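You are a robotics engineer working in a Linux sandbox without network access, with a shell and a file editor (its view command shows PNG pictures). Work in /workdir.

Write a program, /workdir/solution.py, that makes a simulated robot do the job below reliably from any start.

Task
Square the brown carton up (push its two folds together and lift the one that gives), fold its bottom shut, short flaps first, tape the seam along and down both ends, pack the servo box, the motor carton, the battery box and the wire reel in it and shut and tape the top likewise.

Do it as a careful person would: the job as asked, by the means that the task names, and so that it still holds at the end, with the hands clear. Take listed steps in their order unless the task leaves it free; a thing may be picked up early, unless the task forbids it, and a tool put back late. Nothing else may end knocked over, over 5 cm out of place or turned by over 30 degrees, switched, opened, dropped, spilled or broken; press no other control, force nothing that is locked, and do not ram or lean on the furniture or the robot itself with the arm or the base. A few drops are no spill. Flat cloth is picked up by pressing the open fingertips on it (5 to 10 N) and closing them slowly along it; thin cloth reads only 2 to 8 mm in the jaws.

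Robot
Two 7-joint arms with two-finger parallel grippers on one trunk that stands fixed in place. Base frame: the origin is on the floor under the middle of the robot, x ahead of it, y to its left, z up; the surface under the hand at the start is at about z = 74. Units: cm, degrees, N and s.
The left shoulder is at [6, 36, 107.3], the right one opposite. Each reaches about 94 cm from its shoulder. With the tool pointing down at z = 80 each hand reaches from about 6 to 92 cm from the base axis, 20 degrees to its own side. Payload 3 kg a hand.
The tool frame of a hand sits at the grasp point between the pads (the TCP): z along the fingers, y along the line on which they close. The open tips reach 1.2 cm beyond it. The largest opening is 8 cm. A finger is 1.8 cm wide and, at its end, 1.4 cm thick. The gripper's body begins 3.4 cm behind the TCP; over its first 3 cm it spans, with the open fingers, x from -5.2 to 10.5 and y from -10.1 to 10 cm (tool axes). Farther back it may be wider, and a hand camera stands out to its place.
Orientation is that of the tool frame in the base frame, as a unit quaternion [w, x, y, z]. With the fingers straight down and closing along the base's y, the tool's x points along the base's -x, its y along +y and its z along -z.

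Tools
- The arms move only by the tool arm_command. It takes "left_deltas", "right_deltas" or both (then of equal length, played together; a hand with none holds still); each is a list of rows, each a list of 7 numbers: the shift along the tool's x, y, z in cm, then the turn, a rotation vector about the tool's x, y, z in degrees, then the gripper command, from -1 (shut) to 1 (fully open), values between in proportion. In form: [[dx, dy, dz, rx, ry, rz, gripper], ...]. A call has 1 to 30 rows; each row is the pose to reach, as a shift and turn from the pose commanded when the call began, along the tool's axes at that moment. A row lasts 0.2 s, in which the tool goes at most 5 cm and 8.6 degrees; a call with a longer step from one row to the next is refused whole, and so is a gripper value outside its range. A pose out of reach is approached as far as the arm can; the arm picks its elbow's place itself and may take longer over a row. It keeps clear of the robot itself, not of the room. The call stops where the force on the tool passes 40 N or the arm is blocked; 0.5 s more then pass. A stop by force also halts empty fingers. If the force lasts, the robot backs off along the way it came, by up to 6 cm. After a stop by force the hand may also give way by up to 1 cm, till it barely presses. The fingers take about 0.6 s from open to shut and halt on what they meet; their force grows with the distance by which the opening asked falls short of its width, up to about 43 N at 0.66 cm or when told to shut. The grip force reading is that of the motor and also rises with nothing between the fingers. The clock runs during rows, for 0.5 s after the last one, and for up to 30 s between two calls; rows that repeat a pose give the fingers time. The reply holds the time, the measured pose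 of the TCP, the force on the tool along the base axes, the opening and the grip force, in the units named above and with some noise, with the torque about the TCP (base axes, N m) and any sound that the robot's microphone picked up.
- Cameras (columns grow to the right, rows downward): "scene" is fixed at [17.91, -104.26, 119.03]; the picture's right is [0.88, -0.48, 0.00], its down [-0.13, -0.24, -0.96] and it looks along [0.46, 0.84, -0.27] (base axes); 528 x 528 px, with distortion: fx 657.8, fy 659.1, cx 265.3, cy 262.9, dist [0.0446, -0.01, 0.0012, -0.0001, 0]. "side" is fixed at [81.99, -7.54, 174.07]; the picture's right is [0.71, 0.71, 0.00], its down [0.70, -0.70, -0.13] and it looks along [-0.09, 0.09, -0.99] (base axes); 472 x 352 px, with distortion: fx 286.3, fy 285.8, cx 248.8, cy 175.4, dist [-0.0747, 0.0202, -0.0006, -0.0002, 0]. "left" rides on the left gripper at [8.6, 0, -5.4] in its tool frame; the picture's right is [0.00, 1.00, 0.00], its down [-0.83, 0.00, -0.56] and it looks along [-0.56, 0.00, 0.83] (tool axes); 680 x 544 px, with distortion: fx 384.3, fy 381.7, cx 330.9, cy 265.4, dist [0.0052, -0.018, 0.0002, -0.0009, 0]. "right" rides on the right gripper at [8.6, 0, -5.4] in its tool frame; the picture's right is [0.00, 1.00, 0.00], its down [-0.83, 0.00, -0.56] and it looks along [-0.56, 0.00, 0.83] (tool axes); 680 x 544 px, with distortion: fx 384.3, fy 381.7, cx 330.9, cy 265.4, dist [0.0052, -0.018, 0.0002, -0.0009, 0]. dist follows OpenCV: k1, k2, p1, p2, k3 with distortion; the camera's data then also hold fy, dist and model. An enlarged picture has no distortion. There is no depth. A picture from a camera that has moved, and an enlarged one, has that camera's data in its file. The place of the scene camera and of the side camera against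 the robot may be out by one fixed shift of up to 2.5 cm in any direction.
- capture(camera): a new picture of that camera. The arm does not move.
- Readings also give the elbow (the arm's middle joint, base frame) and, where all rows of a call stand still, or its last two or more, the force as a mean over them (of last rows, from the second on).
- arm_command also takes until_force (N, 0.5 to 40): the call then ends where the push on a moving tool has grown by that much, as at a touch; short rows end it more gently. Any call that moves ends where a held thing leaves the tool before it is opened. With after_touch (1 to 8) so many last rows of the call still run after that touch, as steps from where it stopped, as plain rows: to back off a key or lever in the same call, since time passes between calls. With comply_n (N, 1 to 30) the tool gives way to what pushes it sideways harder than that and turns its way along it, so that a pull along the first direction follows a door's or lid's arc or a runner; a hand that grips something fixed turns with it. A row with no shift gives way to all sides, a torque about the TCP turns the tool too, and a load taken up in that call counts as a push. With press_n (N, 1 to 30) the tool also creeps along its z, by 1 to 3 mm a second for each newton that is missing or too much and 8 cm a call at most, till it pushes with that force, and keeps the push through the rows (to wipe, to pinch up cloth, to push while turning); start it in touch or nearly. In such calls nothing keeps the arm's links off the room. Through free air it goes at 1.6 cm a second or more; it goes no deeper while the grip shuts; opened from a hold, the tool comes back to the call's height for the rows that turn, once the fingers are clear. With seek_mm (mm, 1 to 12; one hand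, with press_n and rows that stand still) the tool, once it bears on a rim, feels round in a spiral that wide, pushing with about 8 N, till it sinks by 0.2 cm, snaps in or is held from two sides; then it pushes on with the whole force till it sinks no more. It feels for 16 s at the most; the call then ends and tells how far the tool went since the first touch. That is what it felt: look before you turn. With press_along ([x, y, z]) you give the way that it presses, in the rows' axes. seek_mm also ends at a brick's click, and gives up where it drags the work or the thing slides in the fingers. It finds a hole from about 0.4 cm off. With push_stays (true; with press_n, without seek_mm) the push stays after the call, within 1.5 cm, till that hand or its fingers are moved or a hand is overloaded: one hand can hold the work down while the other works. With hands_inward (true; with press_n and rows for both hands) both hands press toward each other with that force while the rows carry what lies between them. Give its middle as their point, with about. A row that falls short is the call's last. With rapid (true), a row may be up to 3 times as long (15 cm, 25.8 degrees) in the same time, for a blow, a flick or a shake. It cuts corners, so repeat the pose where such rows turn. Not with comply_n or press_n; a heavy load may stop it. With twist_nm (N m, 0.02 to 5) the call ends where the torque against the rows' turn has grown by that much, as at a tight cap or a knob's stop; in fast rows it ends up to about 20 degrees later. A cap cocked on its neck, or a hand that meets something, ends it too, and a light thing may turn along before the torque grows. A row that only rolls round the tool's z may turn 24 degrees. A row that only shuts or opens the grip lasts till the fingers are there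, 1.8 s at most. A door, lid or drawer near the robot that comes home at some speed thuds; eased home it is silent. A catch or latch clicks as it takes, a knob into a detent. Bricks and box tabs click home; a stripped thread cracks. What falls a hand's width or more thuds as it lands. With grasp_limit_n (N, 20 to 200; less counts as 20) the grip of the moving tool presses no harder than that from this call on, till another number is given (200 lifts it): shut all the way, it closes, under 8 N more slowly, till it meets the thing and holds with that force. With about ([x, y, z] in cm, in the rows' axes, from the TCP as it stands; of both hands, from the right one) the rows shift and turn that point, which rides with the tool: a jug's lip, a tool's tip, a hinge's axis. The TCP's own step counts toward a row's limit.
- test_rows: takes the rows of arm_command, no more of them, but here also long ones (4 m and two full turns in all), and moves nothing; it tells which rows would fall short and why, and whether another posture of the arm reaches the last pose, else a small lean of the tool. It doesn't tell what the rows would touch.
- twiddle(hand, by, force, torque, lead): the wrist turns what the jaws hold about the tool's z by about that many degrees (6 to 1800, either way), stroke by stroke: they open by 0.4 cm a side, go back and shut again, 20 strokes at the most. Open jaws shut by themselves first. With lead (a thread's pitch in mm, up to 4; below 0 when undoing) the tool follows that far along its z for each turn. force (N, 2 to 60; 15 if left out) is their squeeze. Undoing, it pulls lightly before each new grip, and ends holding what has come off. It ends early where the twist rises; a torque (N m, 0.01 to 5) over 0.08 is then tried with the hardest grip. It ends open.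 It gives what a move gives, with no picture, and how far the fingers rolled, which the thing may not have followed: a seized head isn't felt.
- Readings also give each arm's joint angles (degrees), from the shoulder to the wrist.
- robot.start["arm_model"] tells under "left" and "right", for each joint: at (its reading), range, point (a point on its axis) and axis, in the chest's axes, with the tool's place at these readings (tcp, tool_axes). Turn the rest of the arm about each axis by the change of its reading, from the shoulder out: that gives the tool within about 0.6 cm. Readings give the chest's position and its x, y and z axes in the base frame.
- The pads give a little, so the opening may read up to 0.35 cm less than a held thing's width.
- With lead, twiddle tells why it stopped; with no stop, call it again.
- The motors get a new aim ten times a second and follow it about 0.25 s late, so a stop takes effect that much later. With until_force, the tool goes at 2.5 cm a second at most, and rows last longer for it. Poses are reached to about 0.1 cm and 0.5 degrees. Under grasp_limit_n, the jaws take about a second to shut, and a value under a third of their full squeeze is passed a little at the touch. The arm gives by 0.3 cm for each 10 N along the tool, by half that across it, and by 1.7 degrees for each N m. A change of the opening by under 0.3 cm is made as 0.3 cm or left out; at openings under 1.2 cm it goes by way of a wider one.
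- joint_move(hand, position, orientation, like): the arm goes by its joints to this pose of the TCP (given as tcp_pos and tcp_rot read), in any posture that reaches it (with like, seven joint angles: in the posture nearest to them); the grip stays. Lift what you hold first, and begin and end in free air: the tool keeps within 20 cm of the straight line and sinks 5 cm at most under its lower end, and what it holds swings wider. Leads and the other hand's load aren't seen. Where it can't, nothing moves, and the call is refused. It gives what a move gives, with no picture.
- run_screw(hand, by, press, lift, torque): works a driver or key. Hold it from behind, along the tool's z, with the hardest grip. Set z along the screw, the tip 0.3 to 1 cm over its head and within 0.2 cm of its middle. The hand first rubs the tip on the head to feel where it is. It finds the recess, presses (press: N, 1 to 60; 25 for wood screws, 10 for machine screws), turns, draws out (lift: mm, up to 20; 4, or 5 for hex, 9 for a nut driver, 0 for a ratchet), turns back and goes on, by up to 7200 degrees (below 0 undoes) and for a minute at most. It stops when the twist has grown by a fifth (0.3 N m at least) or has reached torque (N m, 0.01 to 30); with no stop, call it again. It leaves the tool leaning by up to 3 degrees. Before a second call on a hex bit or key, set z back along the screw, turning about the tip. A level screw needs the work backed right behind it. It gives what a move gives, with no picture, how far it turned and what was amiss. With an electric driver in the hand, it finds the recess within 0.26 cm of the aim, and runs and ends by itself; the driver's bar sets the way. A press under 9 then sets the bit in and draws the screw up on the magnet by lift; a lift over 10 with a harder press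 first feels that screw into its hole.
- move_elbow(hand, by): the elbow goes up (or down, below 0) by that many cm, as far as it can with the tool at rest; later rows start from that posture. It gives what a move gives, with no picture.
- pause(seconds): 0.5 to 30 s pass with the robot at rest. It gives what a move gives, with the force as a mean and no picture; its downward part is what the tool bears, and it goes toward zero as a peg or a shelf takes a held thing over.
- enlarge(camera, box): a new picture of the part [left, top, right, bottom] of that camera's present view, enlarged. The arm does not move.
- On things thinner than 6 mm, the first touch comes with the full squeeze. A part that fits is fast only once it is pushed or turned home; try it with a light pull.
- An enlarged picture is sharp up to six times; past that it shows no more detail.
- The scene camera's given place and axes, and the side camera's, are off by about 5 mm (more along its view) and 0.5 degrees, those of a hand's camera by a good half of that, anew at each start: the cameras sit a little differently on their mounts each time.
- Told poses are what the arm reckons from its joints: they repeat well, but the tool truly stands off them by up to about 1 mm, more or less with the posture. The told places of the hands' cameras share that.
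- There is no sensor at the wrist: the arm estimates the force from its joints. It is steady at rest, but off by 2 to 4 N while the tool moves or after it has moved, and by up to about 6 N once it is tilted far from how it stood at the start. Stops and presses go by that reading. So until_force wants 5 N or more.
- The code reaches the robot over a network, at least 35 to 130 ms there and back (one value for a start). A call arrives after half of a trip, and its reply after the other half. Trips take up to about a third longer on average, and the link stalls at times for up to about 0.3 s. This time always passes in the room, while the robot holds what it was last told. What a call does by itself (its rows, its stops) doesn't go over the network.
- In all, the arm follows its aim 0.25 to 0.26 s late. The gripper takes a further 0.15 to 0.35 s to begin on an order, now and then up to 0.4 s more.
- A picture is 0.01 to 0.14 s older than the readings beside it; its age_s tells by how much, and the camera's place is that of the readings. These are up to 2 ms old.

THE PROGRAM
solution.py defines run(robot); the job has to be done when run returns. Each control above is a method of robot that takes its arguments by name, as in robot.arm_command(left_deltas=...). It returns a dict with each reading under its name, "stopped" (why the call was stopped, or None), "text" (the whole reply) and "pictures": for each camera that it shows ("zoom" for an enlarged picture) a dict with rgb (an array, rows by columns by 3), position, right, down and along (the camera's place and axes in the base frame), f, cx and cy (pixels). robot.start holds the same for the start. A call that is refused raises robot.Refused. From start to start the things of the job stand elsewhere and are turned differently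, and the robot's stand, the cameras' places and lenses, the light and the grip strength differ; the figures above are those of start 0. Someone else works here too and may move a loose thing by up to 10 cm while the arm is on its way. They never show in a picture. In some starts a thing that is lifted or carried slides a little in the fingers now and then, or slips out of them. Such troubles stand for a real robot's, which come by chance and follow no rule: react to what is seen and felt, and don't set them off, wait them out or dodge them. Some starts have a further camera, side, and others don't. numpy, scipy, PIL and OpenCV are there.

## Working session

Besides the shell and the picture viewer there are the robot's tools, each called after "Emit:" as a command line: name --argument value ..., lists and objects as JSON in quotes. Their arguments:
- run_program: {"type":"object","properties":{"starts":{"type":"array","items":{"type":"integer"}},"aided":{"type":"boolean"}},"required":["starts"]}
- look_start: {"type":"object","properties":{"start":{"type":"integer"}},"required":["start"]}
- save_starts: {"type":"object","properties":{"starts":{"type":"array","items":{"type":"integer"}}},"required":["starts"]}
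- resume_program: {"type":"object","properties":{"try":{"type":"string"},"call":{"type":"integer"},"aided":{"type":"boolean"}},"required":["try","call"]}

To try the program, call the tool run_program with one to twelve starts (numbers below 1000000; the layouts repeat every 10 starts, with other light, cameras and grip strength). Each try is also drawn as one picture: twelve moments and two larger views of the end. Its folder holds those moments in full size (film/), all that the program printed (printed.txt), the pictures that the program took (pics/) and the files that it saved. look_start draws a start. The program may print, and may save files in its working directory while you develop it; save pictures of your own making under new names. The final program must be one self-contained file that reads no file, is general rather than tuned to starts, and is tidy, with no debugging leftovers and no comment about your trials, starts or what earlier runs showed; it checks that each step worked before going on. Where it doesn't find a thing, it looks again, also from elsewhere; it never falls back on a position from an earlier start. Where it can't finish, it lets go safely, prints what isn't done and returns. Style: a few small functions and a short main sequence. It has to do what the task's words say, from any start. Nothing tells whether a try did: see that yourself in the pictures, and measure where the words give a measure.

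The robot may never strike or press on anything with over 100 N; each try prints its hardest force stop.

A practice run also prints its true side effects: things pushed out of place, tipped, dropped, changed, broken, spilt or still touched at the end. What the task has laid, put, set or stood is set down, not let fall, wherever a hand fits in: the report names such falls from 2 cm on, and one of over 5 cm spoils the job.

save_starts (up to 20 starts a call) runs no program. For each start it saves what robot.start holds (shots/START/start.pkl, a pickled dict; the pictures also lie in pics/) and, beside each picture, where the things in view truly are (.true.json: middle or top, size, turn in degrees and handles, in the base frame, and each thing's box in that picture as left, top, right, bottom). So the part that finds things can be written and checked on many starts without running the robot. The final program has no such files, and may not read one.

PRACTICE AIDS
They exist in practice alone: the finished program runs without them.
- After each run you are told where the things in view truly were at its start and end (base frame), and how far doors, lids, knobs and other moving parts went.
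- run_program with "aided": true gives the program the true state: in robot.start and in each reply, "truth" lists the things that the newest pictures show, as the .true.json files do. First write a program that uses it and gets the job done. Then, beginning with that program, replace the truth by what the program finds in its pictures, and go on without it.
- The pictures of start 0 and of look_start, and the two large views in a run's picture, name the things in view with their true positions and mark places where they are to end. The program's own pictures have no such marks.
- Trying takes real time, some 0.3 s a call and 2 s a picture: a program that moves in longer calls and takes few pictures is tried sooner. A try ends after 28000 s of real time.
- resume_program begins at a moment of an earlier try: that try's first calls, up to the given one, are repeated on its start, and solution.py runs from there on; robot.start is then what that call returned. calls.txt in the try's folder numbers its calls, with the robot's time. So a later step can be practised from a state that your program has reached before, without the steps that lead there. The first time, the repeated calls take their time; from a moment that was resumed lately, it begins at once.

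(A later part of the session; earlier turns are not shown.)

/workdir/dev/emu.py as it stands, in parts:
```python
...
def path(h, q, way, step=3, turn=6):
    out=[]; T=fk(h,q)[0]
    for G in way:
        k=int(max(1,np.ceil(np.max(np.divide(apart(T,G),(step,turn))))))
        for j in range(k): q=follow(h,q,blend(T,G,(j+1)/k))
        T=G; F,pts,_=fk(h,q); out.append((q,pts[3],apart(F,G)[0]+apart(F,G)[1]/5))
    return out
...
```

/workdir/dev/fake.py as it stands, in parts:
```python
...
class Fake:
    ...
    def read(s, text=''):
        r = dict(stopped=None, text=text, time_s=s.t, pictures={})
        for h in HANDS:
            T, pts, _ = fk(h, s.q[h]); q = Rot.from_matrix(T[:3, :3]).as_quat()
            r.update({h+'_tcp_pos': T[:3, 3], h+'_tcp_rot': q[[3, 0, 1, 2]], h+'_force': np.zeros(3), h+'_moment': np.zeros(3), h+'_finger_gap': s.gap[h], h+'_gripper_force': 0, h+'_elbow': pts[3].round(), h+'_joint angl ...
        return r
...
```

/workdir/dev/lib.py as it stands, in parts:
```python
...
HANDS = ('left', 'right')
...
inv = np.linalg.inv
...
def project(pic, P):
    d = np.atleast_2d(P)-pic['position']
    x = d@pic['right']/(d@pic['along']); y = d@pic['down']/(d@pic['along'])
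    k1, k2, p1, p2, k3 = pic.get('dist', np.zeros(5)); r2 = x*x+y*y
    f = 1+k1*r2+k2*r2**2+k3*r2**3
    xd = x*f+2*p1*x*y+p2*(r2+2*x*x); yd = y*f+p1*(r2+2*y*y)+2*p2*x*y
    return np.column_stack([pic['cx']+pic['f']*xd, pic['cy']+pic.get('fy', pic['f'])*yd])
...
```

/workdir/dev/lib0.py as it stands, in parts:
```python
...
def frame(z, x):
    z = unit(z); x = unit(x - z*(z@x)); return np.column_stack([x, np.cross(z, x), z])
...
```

View /workdir/tmp/m.png

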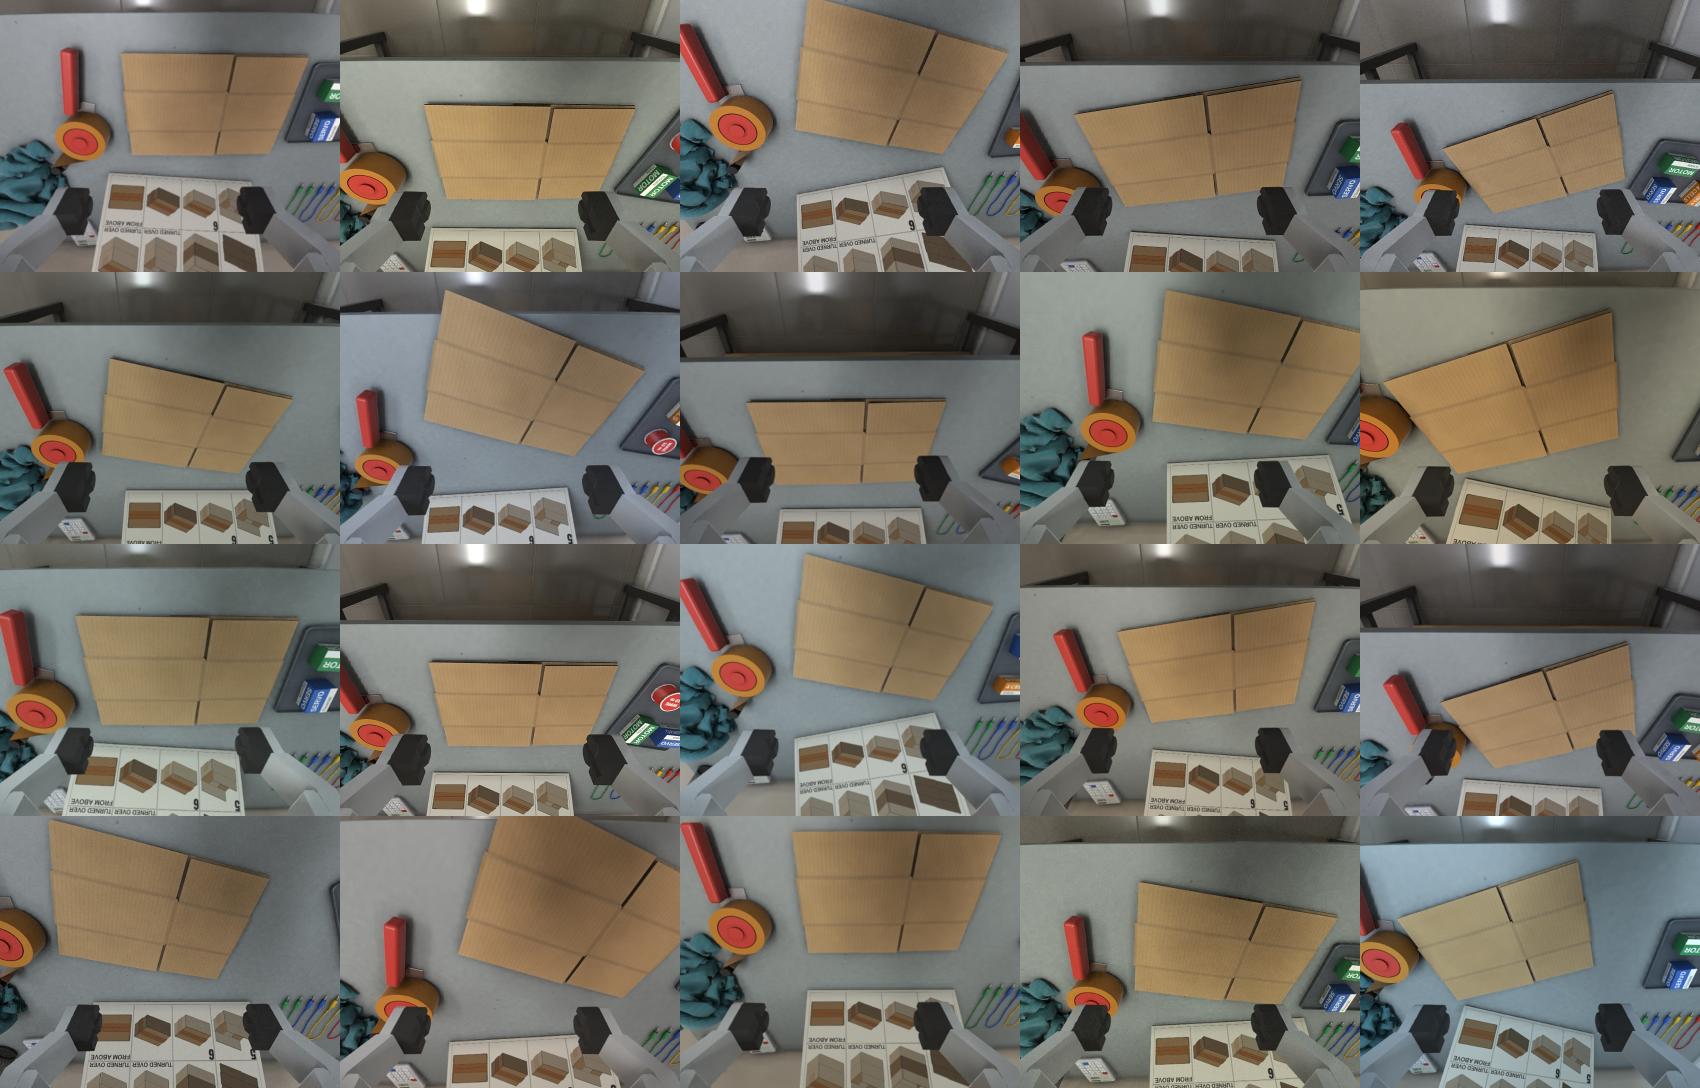

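```bash
cd /workdir && cat > tmp/c2.py <<'EOF'
import sys; sys.path.insert(0,'dev')
from lib import *
import json,glob
def truth(s):
    T={}
    for f in glob.glob(f'shots/{s}/pics/*.true.json'):
        d=json.load(open(f)); T.update({t['name']:t for t in (d if isinstance(d,list) else d['things'])})
    return T
W=700
plot=np.full((W,W,3),255,np.uint8)
for s in range(20):
    st=pickle.load(open(f'shots/{s}/start.pkl','rb'))
    for h in HANDS:
        p=st['pictures'][h]; im=cv2.GaussianBlur(p['rgb'].astype(np.float32),(0,0),1)[:345]
        L=np.log(im+8); c=L[...,:2]-L[...,1:]
        grey=(np.abs(c).max(2)<.22)&(c.sum(2)<.25)
        ref=np.median(c[grey],0); c=c-ref
        T=truth(s); t=T['brown carton']; u,v=project(p,t['centre'])[0].astype(int)
        if 5<u<675 and 5<v<340: print(s,h,ref,'carton',np.median(c[v-5:v+5,u-5:u+5].reshape(-1,2),0), 'grey level',np.median(im[grey][:,1]))
        cc=c[::3,::3].reshape(-1,2); col=p['rgb'][:345][::3,::3].reshape(-1,3)
        xy=np.clip((cc*200+350).astype(int),0,W-1)
        plot[W-1-xy[:,1],xy[:,0]]=col
for k in np.arange(-1.5,1.6,.5):
    cv2.line(plot,(int(350+200*k),0),(int(350+200*k),W),(200,200,200)); cv2.line(plot,(0,int(350+200*k)),(W,int(350+200*k)),(200,200,200))
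Image.fromarray(cv2.resize(plot,None,fx=1.4,fy=1.4)).save('tmp/m.png')
EOF
python3 tmp/c2.py; python3 - <<'EOF'
import pickle,numpy as np,cv2
from PIL import Image
t=[cv2.resize(pickle.load(open(f'/workdir/shots/{s}/start.pkl','rb'))['pictures']['left']['rgb'],(510,408),interpolation=cv2.INTER_AREA) for s in range(9)]
Image.fromarray(np.vstack([np.hstack(t[i:i+3]) for i in range(0,9,3)])).save('/workdir/tmp/m2.png')
EOF
```

```text
0 left [-0.02 -0.02] carton [0.21 0.3] grey level 93.751236
0 right [-0.03 -0.02] carton [0.24 0.31] grey level 127.30704
1 right [-0.02 0.08] carton [0.23 0.3] grey level 115.0886
2 left [-0.05 0] carton [0.23 0.3] grey level 106.41608
2 right [-0.04 -0.01] carton [0.24 0.3] grey level 133.03137
3 right [0.02 0.03] carton [0.19 0.29] grey level 84.411026
4 left [-0.04 -0.04] carton [0.19 0.31] grey level 100.30533
4 right [0.01 0.01] carton [0.17 0.28] grey level 96.323654
5 left [-0.04 0.01] carton [0.23 0.31] grey level 123.98935
5 right [-0.06 0.02] carton [0.23 0.31] grey level 104.88849
6 right [-0.06 -0.06] carton [0.24 0.3] grey level 108.947784
7 left [-0.03 0] carton [0.2 0.31] grey level 114.093475
8 right [-0.05 0.04] carton [0.24 0.31] grey level 136.6491
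9 right [0.01 0.12] carton [0.24 0.3] grey level 121.360985
10 left [-0.05 0.01] carton [0.21 0.32] grey level 121.98819
10 right [-0.09 0.01] carton [0.23 0.31] grey level 108.54331
11 left [-0.04 -0.01] carton [0.2 0.3] grey level 101.665085
11 right [0.02 0.04] carton [0.19 0.29] grey level 100.139244
12 right [-0.08 -0.02] carton [0.24 0.31] grey level 130.04892
13 left [0.02 0.07] carton [0.17 0.3] grey level 207.09912
13 right [-0.01 0.06] carton [0.24 0.3] grey level 112.57543
14 right [0.02 0.01] carton [0.17 0.27] grey level 86.82576Traceback (most recent call last):
  File "/workdir/tmp/c2.py", line 18, in <module>
    T=truth(s); t=T['brown carton']; u,v=project(p,t['centre'])[0].astype(int)
                  ~^^^^^^^^^^^^^^^^
KeyError: 'brown carton'
```

View /workdir/tmp/m.png

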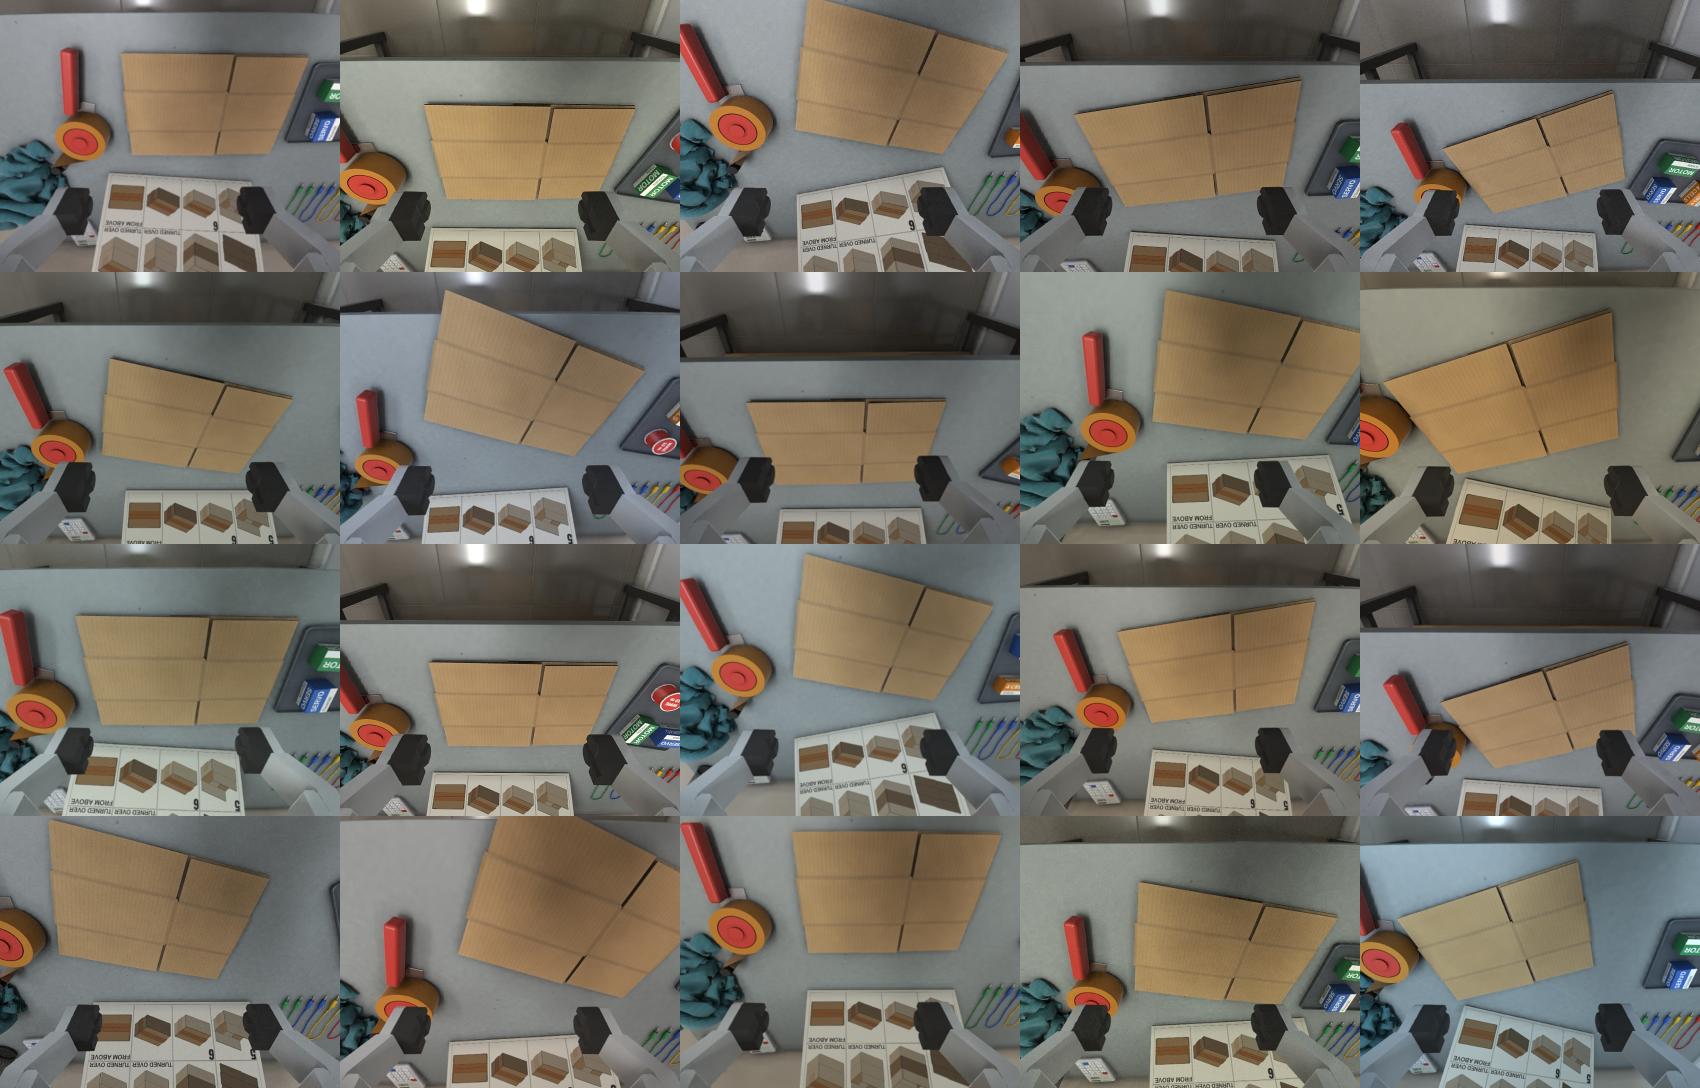

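View /workdir/tmp/m2.png

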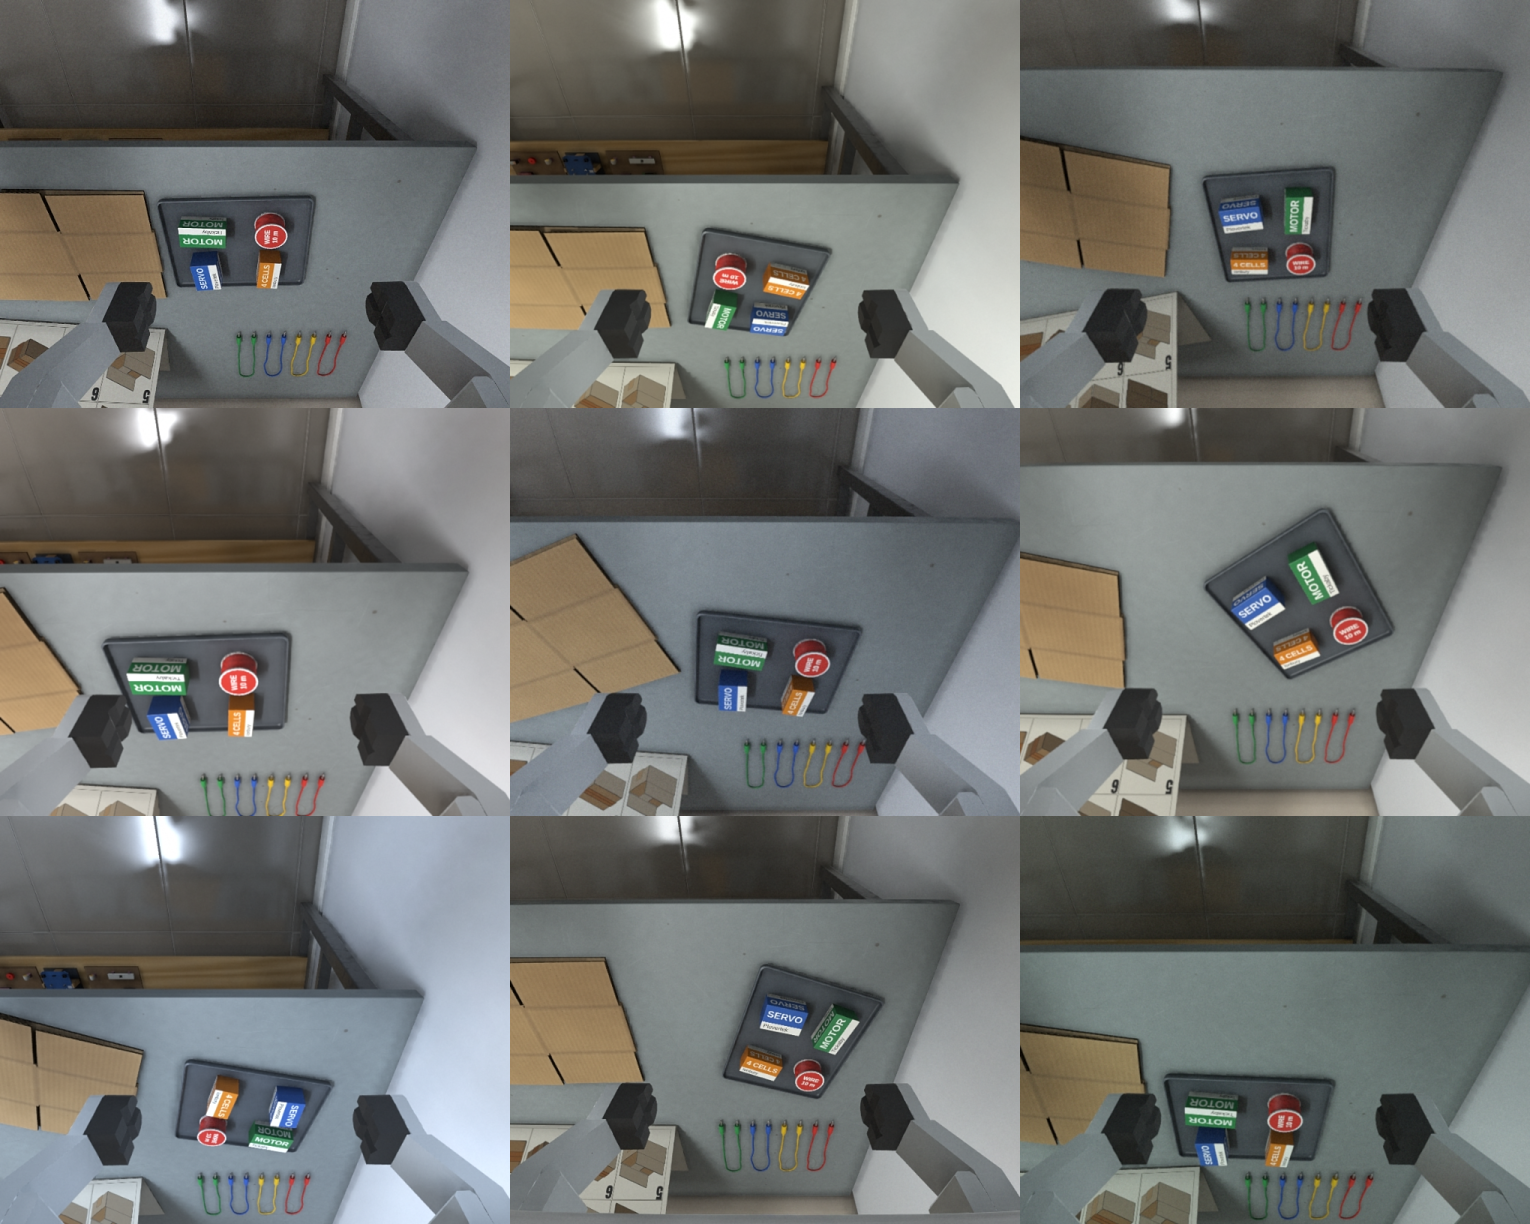

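```bash
cd /workdir && sed -i "/T=truth(s)/d; /if 5<u<675/d" tmp/c2.py && python3 tmp/c2.py
```

```text
(no output)
```

View /workdir/tmp/m.png

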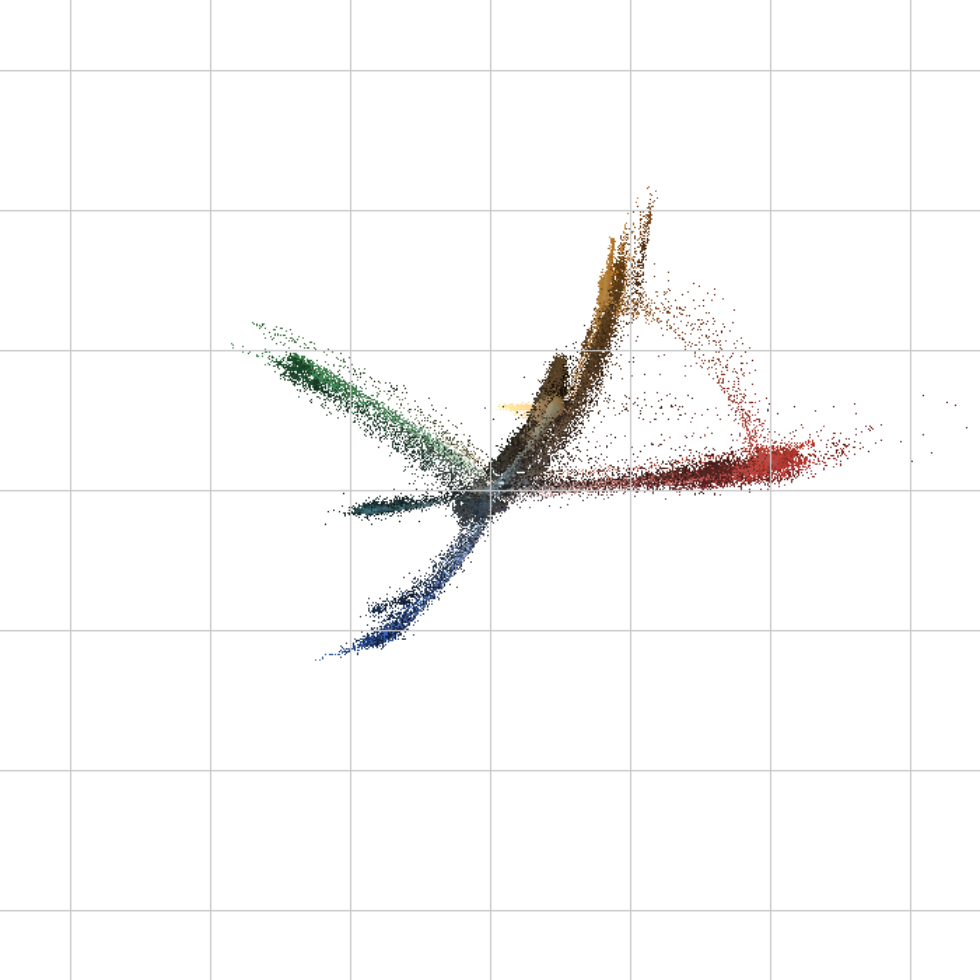

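```bash
cd /workdir && for r in 033 034 035 036; do echo == $r; grep -v '^ *\[\|bbf' runs/${r}_start7/printed.txt | cut -c1-170 | head -60; done
```

```text
== 033
rest left [0.1, -10.9, 8.8, 129.4, 2.1, 61.4, -37.3] 449.7
#221  R[81.4 -12.4 94] F[2 0 1] g8.0
#223  R[48.6 -1.6 92] F[-1 1 1] g8.0
#225  R[62.9 -6.3 106] F[1 1 0] g8.0
== 034
rest left [0.4, -10.8, 8.6, 129.5, 2.0, 61.1, -37.0] 187.6
#91  R[81.8 -13.8 99] F[1 0 1] g8.0
#93  R[45.8 -1.8 96] F[1 0 1] g8.0
#95  R[70 -20.1 108] F[0 1 1] g8.0
== 035
#187  R[87.7 -14.7 104.4] F[4 3 0] g2.2
#188  L[62.2 -6.2 91] F[-1 0 0] g6.0
#189  L[62.3 -6.2 86] F[-1 1 10] g6.0 off 0.5,0
#190  R[88.6 -16.2 94.8] F[4 3 1] g2.2
#191  R[87.6 -16 94.8] F[4 2 0] g2.2
#192  R[87.3 -15.8 94.8] F[6 3 0] g2.2 heard: rip
#193  R[87 -15.7 94.9] F[8 1 1] g2.2
#194  R[86.9 -15.7 94.9] F[9 2 1] g2.2 off 0.2,2 heard: snap, rip
#195  R[86.7 -15.7 94.9] F[10 2 0] g2.2 off 0.3,2
      M [-0.86 0.18 0.53] F [4.91 -9.32 0.3] [-7.7, 61.4, 17.4, 65.5, 89.6, 65.5, 71.8]
      gun lean -20 roller [-1.32 -12.44 5.14]
#199  R[86.7 -15.7 95.4] F[10 1 0] g2.2 off 0.3,2 heard: snap, rip
#200  R[86.6 -15.7 95.8] F[9 0 -1] g2.2 off 0.2,2
#201  R[86.6 -15.8 96.4] F[9 0 -1] g2.2 off 0.3,2 heard: rip
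#202  R[86.6 -15.7 96.8] F[10 0 -1] g2.2 off 0.2,2
#203  R[86.7 -15.7 98.3] F[9 1 -1] g2.2 off 0.3,2 heard: rip
#204  R[82 -14.1 101] F[8 1 8] g2.2 off 0.4,1 heard: rip, rip
#205  L[68.2 -2.2 88.2] F[-1 1 0] g6.0
#207  L[68.3 -2.3 86] F[-4 2 8] g6.0 off 0.5,0
#208  R[56 -5.4 103] F[5 3 1] g2.2 heard: rip, rip, rip, rip
#209  R[40 0 94.1] F[3 2 1] g2.2
#210  R[41.2 -0.4 94] F[-4 5 2] g2.2 off 0.5,2 heard: rip
#211  R[41.2 -0.3 92.7] F[-5 6 3] g2.2 off 0.4,2
#212  R[41.2 -0.3 92.2] F[-4 6 3] g2.2 off 0.4,2 heard: rip
#213  R[41.2 -0.4 91.7] F[-4 6 3] g2.2 off 0.4,2
#214  R[41.2 -0.3 91.2] F[-4 5 3] g2.2 off 0.4,2
#215  R[41.2 -0.3 90.8] F[-4 5 3] g2.2 off 0.4,2 heard: snap, rip
#216  R[41.2 -0.3 90.2] F[-5 4 3] g2.2 off 0.5,2
      M [0.92 0.5 0.87] F [2.17 6.42 3.2] [-2.1, 20.0, 30.2, 151.4, 133.0, 75.1, -59.3]
      gun lean 60 roller [-1.1 12.38 4.28]
#220  R[46.7 -2.2 94.9] F[1 4 0] g2.2 heard: rip, snap
      M [0.87 0.75 0.72] F [4.2 0.67 -0.4] [-6.6, 13.4, 30.8, 147.6, 128.4, 71.1, -25.0]
      gun lean 35 roller [-1.15 12.83 4.32]
#224  R[42.4 -0.8 95.2] F[5 3 1] g2.2
#225  L[72.9 11.4 96.2] F[0 -1 -3] g6.0
#227  R[65.5 -40.5 93.8] F[2 0 -2] g2.2
#228  R[68.2 -41 78.9] F[0 -1 -3] g2.2
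#229  R[68.1 -41.1 77] F[1 0 -2] g2.2
#230  R[68.2 -41.1 77] F[1 0 2] g6.0
#231  R[68.1 -41 91.9] F[2 0 1] g6.0
#232  L[53.9 27.9 107.9] F[-1 -2 1] g6.0 R[53.9 -28 108] F[1 1 2] g6.0
rest left [0.1, -10.9, 8.9, 129.4, 2.2, 61.3, -37.3] 464.6
#235  R[82.9 -12.8 92.1] F[1 0 0] g8.0
#237  R[46.7 -1.2 90] F[2 -1 1] g8.0
#239  R[74 -10.1 106.1] F[0 1 2] g8.0
== 036
#59  L[61.4 -6.9 93.4] F[0 1 11] g5.9 off 0.6,0
#60  R[87.7 -16.6 103] F[4 4 -1] g2.2
#61  R[85.9 -16 103.1] F[10 2 1] g2.2 off 0.3,2 heard: rip
      M [-0.93 0.49 0.51] F [5.52 -8.42 1.1] [-8.4, 50.3, 17.3, 73.3, 91.9, 63.6, 74.8]
      gun lean -21 roller [-0.13 -12.34 13.52]
#65  R[85.9 -16 105.7] F[10 2 0] g2.2 off 0.2,2 heard: rip
#66  R[81.3 -14.2 108.4] F[8 2 10] g2.2 off 0.4,0 heard: rip, rip
#67  L[67.5 -3 95.4] F[-1 0 -1] g6.0
#69  L[67.5 -3.2 93.4] F[-4 3 12] g6.0 off 0.6,0
#70  R[55.6 -4.8 110.4] F[4 2 0] g2.2 heard: rip, rip, rip, rip
#71  R[39.6 1 101.4] F[4 1 0] g2.2
#72  R[40.8 0.6 99.2] F[-6 6 3] g2.2 off 0.5,1 heard: rip, rip
      M [0.87 0.45 0.63] F [3.48 7.98 2.8] [-4.0, -1.3, 38.9, 156.1, 141.9, 70.3, -44.9]
      gun lean 60 roller [0.14 12.42 13.44]
#76  R[46.3 -1.4 104] F[-1 3 0] g2.2 heard: snap
      M [0.96 0.67 0.75] F [2.5 2.19 0.4] [-5.9, -5.2, 34.6, 150.7, 134.0, 67.1, -11.1]
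      gun lean 35 roller [0.07 12.69 13.45]
#80  R[42.1 0.1 104] F[4 4 -1] g2.2
#81  L[72.4 10.4 103.4] F[-1 0 -2] g6.0
#83  R[65.5 -40.4 93.7] F[1 0 -3] g2.2
#84  R[68.2 -40.8 78.9] F[0 1 -2] g2.2
#85  R[68.1 -40.9 77] F[2 0 -2] g2.2
#86  R[68.2 -40.9 77] F[2 2 1] g6.0
#87  R[68.2 -40.8 92] F[2 1 0] g6.0
#88  L[54 28 108] F[0 0 1] g6.0 R[54 -28 107.9] F[0 -1 1] g6.0
rest left [-0.1, -10.9, 9.2, 129.5, 1.9, 61.1, -37.1] 189.4
#91  R[81.8 -13.9 99] F[1 0 1] g8.0
#93  R[45.8 -1.6 95.9] F[-1 0 1] g8.0
```

```bash
cd /workdir && python3 - <<'EOF'
import pickle
log=pickle.load(open('runs/032_start7/log.pkl','rb'))
seen=set()
for i,(n,k,r) in enumerate(log[1:],1):
    if isinstance(r,dict):
        for l in r['text'].split('\n'):
            if not l.startswith(('left_','right_','time_s','chest')):
                key=l[:25]
                if key not in seen: seen.add(key); print(i,n,l[:300])
print([k for k in log[191][2]]); print(log[191][2].get('heard'))
print({k:(v if k!='rgb' else v.shape) for k,v in log[0][2]['pictures']['left'].items()})
for i,(n,k,r) in enumerate(log[1:],1):
    if n=='joint_move': print(i,k,r[k['hand']+'_tcp_pos'],r[k['hand']+'_tcp_rot'],r['time_s'],log[i-1][2].get('time_s'))
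EOF
tail -5 runs/032_start7/calls.txt
```

```text
1 arm_command left joints allow a turn about the tool's z of: [350.0, -20.0]
1 arm_command right joints allow a turn about the tool's z of: [40.0, -340.0]
6 capture taken
64 enlarge 3.78 times; it has an f, cx and cy of its own
65 arm_command heard: rip, rip
70 arm_command heard: rip, rip, rip, rip
76 arm_command heard: snap
191 arm_command heard: rip, snap, rip
194 enlarge 3.79 times; it has an f, cx and cy of its own
195 arm_command heard: snap, rip, rip
202 arm_command heard: rip, rip, snap, rip
206 arm_command heard: rip, snap
['stopped', 'text', 'time_s', 'left_tcp_pos', 'left_tcp_rot', 'left_force', 'left_moment', 'left_finger_gap', 'left_gripper_force', 'left_joint angles', 'left_elbow', 'right_tcp_pos', 'right_tcp_rot', 'right_force', 'right_moment', 'right_finger_gap', 'right_gripper_force', 'right_joint angles', 'right_elbow', "right joints allow a turn about the tool's z of", 'chest position', 'chest axes', 'heard', 'truth', 'pictures']
rip, snap, rip
{'position': array([ 42.22,  33.01, 111.83]), 'right': array([1.3e-03, 1.0e+00, 7.0e-04]), 'down': array([ 0.8259, -0.0016,  0.5638]), 'along': array([ 5.638e-01, -1.000e-04, -8.260e-01]), 'f': 384.3, 'cx': 330.9, 'cy': 265.4, 'fy': 381.7, 'dist': array([ 0.0052, -0.018 ,  0.0002, -0.0009,  0.    ]), 'model': 'radial', 'age_s': 0.021, 'rgb': (544, 680, 3)}
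35 {'hand': 'right', 'position': [np.float64(54.0), np.float64(-28.0), np.float64(108.0)], 'orientation': [np.float64(0.0), np.float64(-0.3826834323650898), np.float64(0.9238795325112867), np.float64(0.0)], 'like': [9, -8, 0, 128, 0, 61, -35]} [53.99, -28.07, 108.01] [0.002, -0.382, 0.924, 0.001] 78.8 77.2
89 {'hand': 'left', 'position': [np.float64(54.0), np.float64(28.0), np.float64(108.0)], 'orientation': [np.float64(0.0), np.float64(0.3826834323650898), np.float64(0.9238795325112867), np.float64(0.0)], 'like': [-9, -8, 0, 128, 0, 61, -35]} [54.07, 27.98, 107.95] [0.002, 0.382, 0.924, -0.001] 187.6 185.5
219 {'hand': 'left', 'position': [np.float64(54.0), np.float64(28.0), np.float64(108.0)], 'orientation': [np.float64(0.0), np.float64(0.3826834323650898), np.float64(0.9238795325112867), np.float64(0.0)], 'like': [-9, -8, 0, 128, 0, 61, -35]} [54.03, 28.0, 108.02] [0.0, 0.383, 0.924, -0.002] 449.7 447.2
215 441.9 s arm_command
216 443.1 s arm_command
217 444.5 s arm_command
218 447.2 s arm_command
219 449.7 s joint_move
```

```bash
cd /workdir
cat > dev/main.py <<'EOF'
"""Squares up a flat carton, shuts and tapes its bottom, packs four parts and shuts and tapes its top.

Units are cm, degrees and N. Poses are 4 x 4 matrices. The carton's own frame has its origin in the
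middle of the walls, x across the seam, y along the seam and z through the tube.
"""
from collections import namedtuple

import cv2
import numpy as np
from numpy.linalg import inv, norm
from scipy.optimize import minimize
from scipy.spatial.transform import Rotation

X, Y, Z = np.eye(3)
HANDS = ("left", "right")
SIDES = (1, -1)
TABLE = 74.0
TRIES = 3

LONG, SHORT, CARD, FLAP = 22.0, 15.0, 0.35, 7.5
SHORT_HINGE, LONG_HINGE = 4.65, 5.1
TOP = LONG_HINGE + CARD / 2
ON_FLAPS = LONG_HINGE + FLAP
WORK_X, WORK_YAW = 64.5, 70

TIP, TIP_EDGE, CAMERA = (0, 0, 1.2), (0.9, 0, 1.2), (8.6, 0, -5.4)
ROLLER, ROLLER_RADIUS, HANDLE = (14.15, -5.05, 0), 1.2, (-3.6, -1.85, 0)

# Hue range and range of colour strength, after white balance.
COLOURS = {"card": (35, 90, 0.19, 0.6), "orange": (45, 80, 0.55, 9), "red": (-15, 25, 0.45, 9),
           "green": (130, 170, 0.25, 9), "blue": (-160, -100, 0.25, 9), "gun": (-15, 80, 0.6, 9)}

# Where a part goes: its middle across the carton, the height it rests on, and the hand's tilt there.
Part = namedtuple("Part", "name colour size across bed tilt")
PARTS = [Part("servo box", "blue", (6.2, 4.4, 3.4), 4.3, 0.9, 22),
         Part("motor carton", "green", (7.2, 4.0, 3.0), -3.9, 0.5, 26),
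         Part("battery box", "orange", (6.4, 3.6, 3.2), -3.7, 3.5, 14),
         Part("wire reel", "red", (5.0, 5.0, 3.2), 4.0, 4.3, 14)]


class Stuck(Exception):
    """A step did not work."""


def expect(fine, trouble):
    if not fine:
        raise Stuck(trouble)


# ---------------------------------------------------------------- geometry

def rot(axis, angle):
    return Rotation.from_rotvec(np.multiply(axis, angle), degrees=True).as_matrix()


def rotvec(matrix):
    return Rotation.from_matrix(matrix[:3, :3]).as_rotvec(degrees=True)


def down(yaw):
    """Fingers straight down; at yaw 0 the camera is on the robot's side and looks ahead."""
    return rot(Z, yaw) @ np.diag([-1.0, 1.0, -1.0])


def pose(position=(0, 0, 0), turn=np.eye(3)):
    matrix = np.eye(4)
    matrix[:3, :3], matrix[:3, 3] = turn, position
    return matrix


def placed(position, turn, point):
    """The pose, turned so, whose own point lies at the position."""
    return pose(position - turn @ point, turn)


def raised(frame, height):
    return pose(height * Z) @ frame


def carried(frame, points):
    return np.asarray(points) @ frame[:3, :3].T + frame[:3, 3]


def blend(a, b, share):
    position = (1 - share) * a[:3, 3] + share * b[:3, 3]
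    return pose(position, a[:3, :3] @ rot(rotvec(inv(a) @ b), share))


def apart(a, b):
    """Distance and angle between two poses."""
    return np.array([norm(a[:3, 3] - b[:3, 3]), norm(rotvec(inv(a) @ b))])


def yaw_of(frame):
    return np.degrees(np.arctan2(frame[1, 0], frame[0, 0]))


# ---------------------------------------------------------------- arms

class Arms:
    """Keeps track of the commanded poses and turns way points into rows."""

    def __init__(self, robot):
        self.robot, self.now, self.sounds = robot, dict(robot.start), []
        self.aim = {hand: self.tcp(hand) for hand in HANDS}
        self.gap = dict.fromkeys(HANDS, 8.0)

    def call(self, control, **arguments):
        try:
            reply = getattr(self.robot, control)(**arguments)
        except self.robot.Refused as refusal:
            raise Stuck(f"{control} was refused: {refusal}")
        self.now.update(reply)
        self.sounds += str(reply.get("heard", "")).split(", ")
        return reply

    def tcp(self, hand):
        turn = Rotation.from_quat(np.roll(self.now[hand + "_tcp_rot"], -1))
        return pose(self.now[hand + "_tcp_pos"], turn.as_matrix())

    def force(self, hand):
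        return np.array(self.now[hand + "_force"])

    def opening(self, hand):
        return self.now[hand + "_finger_gap"]

    def view(self, hand):
        return View(self.call("capture", camera=hand)["pictures"][hand])

    def follow(self, hands, way, gap=None, step=4.0, turn=7.5, **options):
        """Takes the hands along a way: for each point of it, one pose a hand. Tells whether a touch ended it."""
        rows, start = [], [self.aim[hand] for hand in hands]
        for goal, opening in zip(way, np.broadcast_to(gap, len(way))):
            count = int(max(np.max(apart(a, b) / (step, turn)) for a, b in zip(start, goal))) + 1
            rows += [[blend(a, b, (i + 1) / count) for a, b in zip(start, goal)] + [opening] for i in range(count)]
            start = goal
        return any(self.play(hands, rows[i:i + 30], options) for i in range(0, len(rows), 30))

    def play(self, hands, rows, options):
        deltas = {hand + "_deltas": [] for hand in hands}
        for *goals, opening in rows:
            for hand, goal in zip(hands, goals):
                self.gap[hand] = self.gap[hand] if opening is None else opening
                shift = inv(self.aim[hand]) @ goal
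                deltas[hand + "_deltas"].append(np.r_[shift[:3, 3], rotvec(shift), self.gap[hand] / 4 - 1].tolist())
        reply = self.call("arm_command", **deltas, **options)
        cut_short = reply["stopped"] or "out of reach" in reply["text"]
        for hand, goal in zip(hands, rows[-1]):
            distance = apart(goal, self.tcp(hand))[0]
            astray = distance > 0.3 + 0.08 * norm(self.force(hand))
            self.aim[hand] = self.tcp(hand) if cut_short or astray else goal
        if reply["stopped"]:
            expect("until_force" in options, reply["stopped"])
            return True
        expect(all(apart(goal, self.aim[hand])[0] < 2 for hand, goal in zip(hands, rows[-1])), "a pose is out of reach")
        return False

    def both(self, *way, **options):
        return self.follow(HANDS, way, **options)

    def move(self, hand, *way, **options):
        return self.follow([hand], [[goal] for goal in way], **options)

    def grip(self, hand, gap, **options):
        self.move(hand, self.aim[hand], gap=gap, **options)

    def settle(self, hand, posture):
        """Brings the joints back to a known posture, with the tool staying where it is."""
        quaternion = np.roll(Rotation.from_matrix(self.aim[hand][:3, :3]).as_quat(), 1)
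        self.call("joint_move", hand=hand, position=self.aim[hand][:3, 3].tolist(),
                  orientation=quaternion.tolist(), like=posture)


# ---------------------------------------------------------------- seeing

class View:
    """A picture of a hand camera, white-balanced and split into hue and colour strength."""

    def __init__(self, picture):
        lens = np.array([[picture["f"], 0, picture["cx"]], [0, picture.get("fy", picture["f"]), picture["cy"]], [0, 0, 1]])
        rgb = cv2.undistort(picture["rgb"], lens, np.array(picture.get("dist", np.zeros(5))))
        red, green, blue = cv2.split(np.log(cv2.GaussianBlur(np.float32(rgb), (0, 0), 1) + 8))
        tint = red - green + 1j * (green - blue)
        grey = abs(tint) < 0.22
        tint -= np.median(tint.real[grey]) + 1j * np.median(tint.imag[grey])
        self.hue, self.strength = np.angle(tint, deg=True), abs(tint)
        self.white = green > min(np.median(green[grey]) + 0.4, np.log(250))
        self.eye = np.array(picture["position"])
        self.matrix = lens @ np.array([picture["right"], picture["down"], picture["along"]])

    def mask(self, colour):
        low, high, weak, strong = COLOURS[colour]
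        return (low < self.hue) & (self.hue < high) & (weak < self.strength) & (self.strength < strong)

    def evidence(self, colour):
        """1 where the colour shows, 0 on what may hide it or be printed on it, -1 elsewhere."""
        unsure = self.strength > 0.3 if colour == "card" else self.white
        return np.where(self.mask(colour), 1, np.where(unsure, 0, -1)).astype(np.float32)

    def pixels(self, points):
        rays = (points - self.eye) @ self.matrix.T
        return rays[..., :2] / np.maximum(rays[..., 2:], 1)

    def outline(self, solids):
        """The pixels that these convex solids cover."""
        image = np.zeros(self.hue.shape, np.uint8)
        for solid in solids:
            cv2.fillConvexPoly(image, cv2.convexHull(np.int32(16 * self.pixels(solid))), 1, shift=4)
        return image

    def blob(self, colour, spot, radius):
        """The points, at the height of the spot, of the largest patch of the colour around it."""
        mask = cv2.morphologyEx(np.uint8(self.mask(colour)), cv2.MORPH_OPEN, np.ones((5, 5)))
        _, labels = cv2.connectedComponents(cv2.dilate(mask, np.ones((11, 11))))
        rows, columns = np.nonzero(mask)
        rays = np.column_stack([columns, rows, np.ones_like(rows)]) @ inv(self.matrix).T
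        points = self.eye + rays * (spot[2] - self.eye[2]) / np.minimum(rays[:, 2:], -1e-3)
        near = norm(points - spot, axis=1) < radius
        labels = labels[rows, columns]
        return points[near & (labels == np.bincount(labels[near], minlength=1).argmax())]


def fit(views, colour, shape, guesses, steps):
    """Finds the numbers for which shape(*numbers) covers the colour best. Returns them and the overlap, 0 to 1."""
    evidence = [view.evidence(colour) for view in views]
    smooth = [cv2.GaussianBlur(image, (0, 0), 1.5) for image in evidence]

    def misfit(scaled):
        solids = shape(*scaled * steps)
        return -sum(cv2.sumElems(image * view.outline(solids))[0] for view, image in zip(views, smooth))

    best = min(np.divide(guesses, steps), key=misfit)
    for size in (2, -0.5):
        simplex = best + size * np.eye(len(steps) + 1, len(steps), -1)
        best = minimize(misfit, best, method="Nelder-Mead",
                        options={"initial_simplex": simplex, "xatol": 0.03, "fatol": np.inf}).x
    shared = either = 1
    for view, image in zip(views, evidence):
        inside = view.outline(shape(*best * steps))
        around = cv2.dilate(inside, np.ones((31, 31))) > inside
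        shared += np.sum((image > 0) & (inside > 0))
        either += np.sum((image != 0) & (inside > 0)) + np.sum((image > 0) & around)
    return best * steps, shared / (either + 200)


def block(size, middle=(0, 0, 0)):
    return middle + np.array([(x, y, z) for x in SIDES for y in SIDES for z in SIDES]) * size / 2


def drum(size, middle=(0, 0, 0)):
    ring = np.exp(2j * np.pi * np.arange(24) / 24)
    return middle + np.array([(p.real, p.imag, z) for p in ring for z in SIDES]) * size / 2


def carton_shape(corner, lower, upper):
    """The carton's twelve panels. lower and upper tell how far the short and the long flaps are folded in."""
    along, across = LONG / 2 * Y, SHORT / 2 * rot(Z, corner - 90) @ X
    panels = []
    for middle, half, hinge, kind in ((along, across, SHORT_HINGE, 0), (across, along, LONG_HINGE, 1)):
        out = np.cross(half, Z) / norm(half) * (1 if kind else -1)
        low, high = np.radians([lower[kind], upper[kind]])
        profile = middle + np.array([-hinge * Z - FLAP * (np.cos(low) * Z + np.sin(low) * out), -hinge * Z,
                                     hinge * Z, hinge * Z + FLAP * (np.cos(high) * Z - np.sin(high) * out)])
        sweep = np.array([half, -half, half + CARD * out, CARD * out - half])
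        for i in range(3):
            panel = (profile[i:i + 2, None] + sweep).reshape(8, 3)
            panels += [panel, panel * (-1, -1, 1)]
    return np.array(panels)


def viewpoint(target, yaw, distance, tilt):
    """A hand pose whose camera has the target in the clear upper part of its picture."""
    return placed(target, down(yaw) @ rot(Y, tilt), CAMERA + distance * rot(Y, -21) @ Z)
EOF
cat > tmp/v1.py <<'EOF'
import time,pickle,json,glob
from PIL import Image
exec(open('dev/main.py').read())
np.set_printoptions(precision=2,suppress=True,linewidth=200)
def truth(s):
    T={}
    for f in glob.glob(f'shots/{s}/pics/*.true.json'):
        d=json.load(open(f)); T.update({t['name']:t for t in (d if isinstance(d,list) else d['things'])})
    return T
def lying(x,y,yaw,corner): return pose((x,y,TABLE+CARD+SHORT/2*np.sin(np.radians(corner))),rot(Z,yaw)@rot(Y,-90))
tiles=[]
for s in range(15):
    st=pickle.load(open(f'shots/{s}/start.pkl','rb'))
    t0=time.time()
    views=[View(st['pictures'][h]) for h in HANDS]
    pts=np.vstack([v.blob('card',np.array([70,-8,75.]),35) for v in views])
    c=pts.mean(0)
    shape=lambda x,y,yaw: carried(lying(x,y,yaw,2),carton_shape(2,(0,0),(0,0)))
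    p,q=fit(views,'card',shape,[(c[0],c[1],a) for a in range(-30,31,10)],np.array([1,1,3.]))
    t=truth(s)['brown carton']; F=lying(*p,2); fw=carried(F,(0,7.5,0))
    print(s,p,round(q,3),'err',fw[:2]-t['centre'][:2],round(p[2]-t['yaw']-90,1),round(time.time()-t0,1))
    if s in (0,13):
        for v,h in zip(views,HANDS):
            im=st['pictures'][h]['rgb'].copy(); cs=cv2.findContours(v.outline(shape(*p)),cv2.RETR_LIST,cv2.CHAIN_APPROX_NONE)[0]; cv2.drawContours(im,cs,-1,(255,0,255))
            e=v.evidence('card'); tiles.append(np.hstack([im,np.uint8(np.dstack([e*127+128]*3))]))
Image.fromarray(np.vstack(tiles[1:])).save('tmp/m.png')
EOF
python3 tmp/v1.py
```

```text
0 [ 75.5  -12.35  -0.93] 0.959 err [ 0.02 -0.15] 0.1 0.2
1 [70.82 -3.46 -1.25] 0.932 err [-0.01 -0.26] -0.2 0.2
2 [ 72.3   -6.19 -13.08] 0.964 err [-0.2  -0.18] -0.1 0.2
3 [68.24 -5.27  9.63] 0.946 err [-0.02 -0.28] 0.6 0.2
4 [71.17 -2.44 21.45] 0.954 err [ 0.43 -0.36] 0.5 0.2
5 [ 72.65  -5.04 -14.34] 0.97 err [0.01 0.13] -0.3 0.2
6 [ 70.95  -6.68 -20.42] 0.939 err [0.17 0.05] -0.4 0.2
7 [70.77 -6.86 -0.06] 0.941 err [-0.22  0.14] -0.1 0.2
8 [ 72.23  -7.88 -10.25] 0.932 err [0.17 0.1 ] -0.2 0.2
9 [ 70.95 -17.28  17.13] 0.979 err [0.04 0.08] 0.1 0.2
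10 [ 75.43 -12.21  -0.94] 0.969 err [-0.05 -0.01] 0.1 0.2
11 [70.85 -3.46 -1.53] 0.954 err [ 0.05 -0.27] -0.5 0.2
12 [ 72.55  -6.01 -13.  ] 0.937 err [0.04 0.  ] 0.0 0.2
13 [68.41 -5.51  9.16] 0.934 err [ 0.22 -0.5 ] 0.2 0.2
14 [70.78 -2.37 20.43] 0.903 err [ 0.16 -0.24] -0.6 0.2
```

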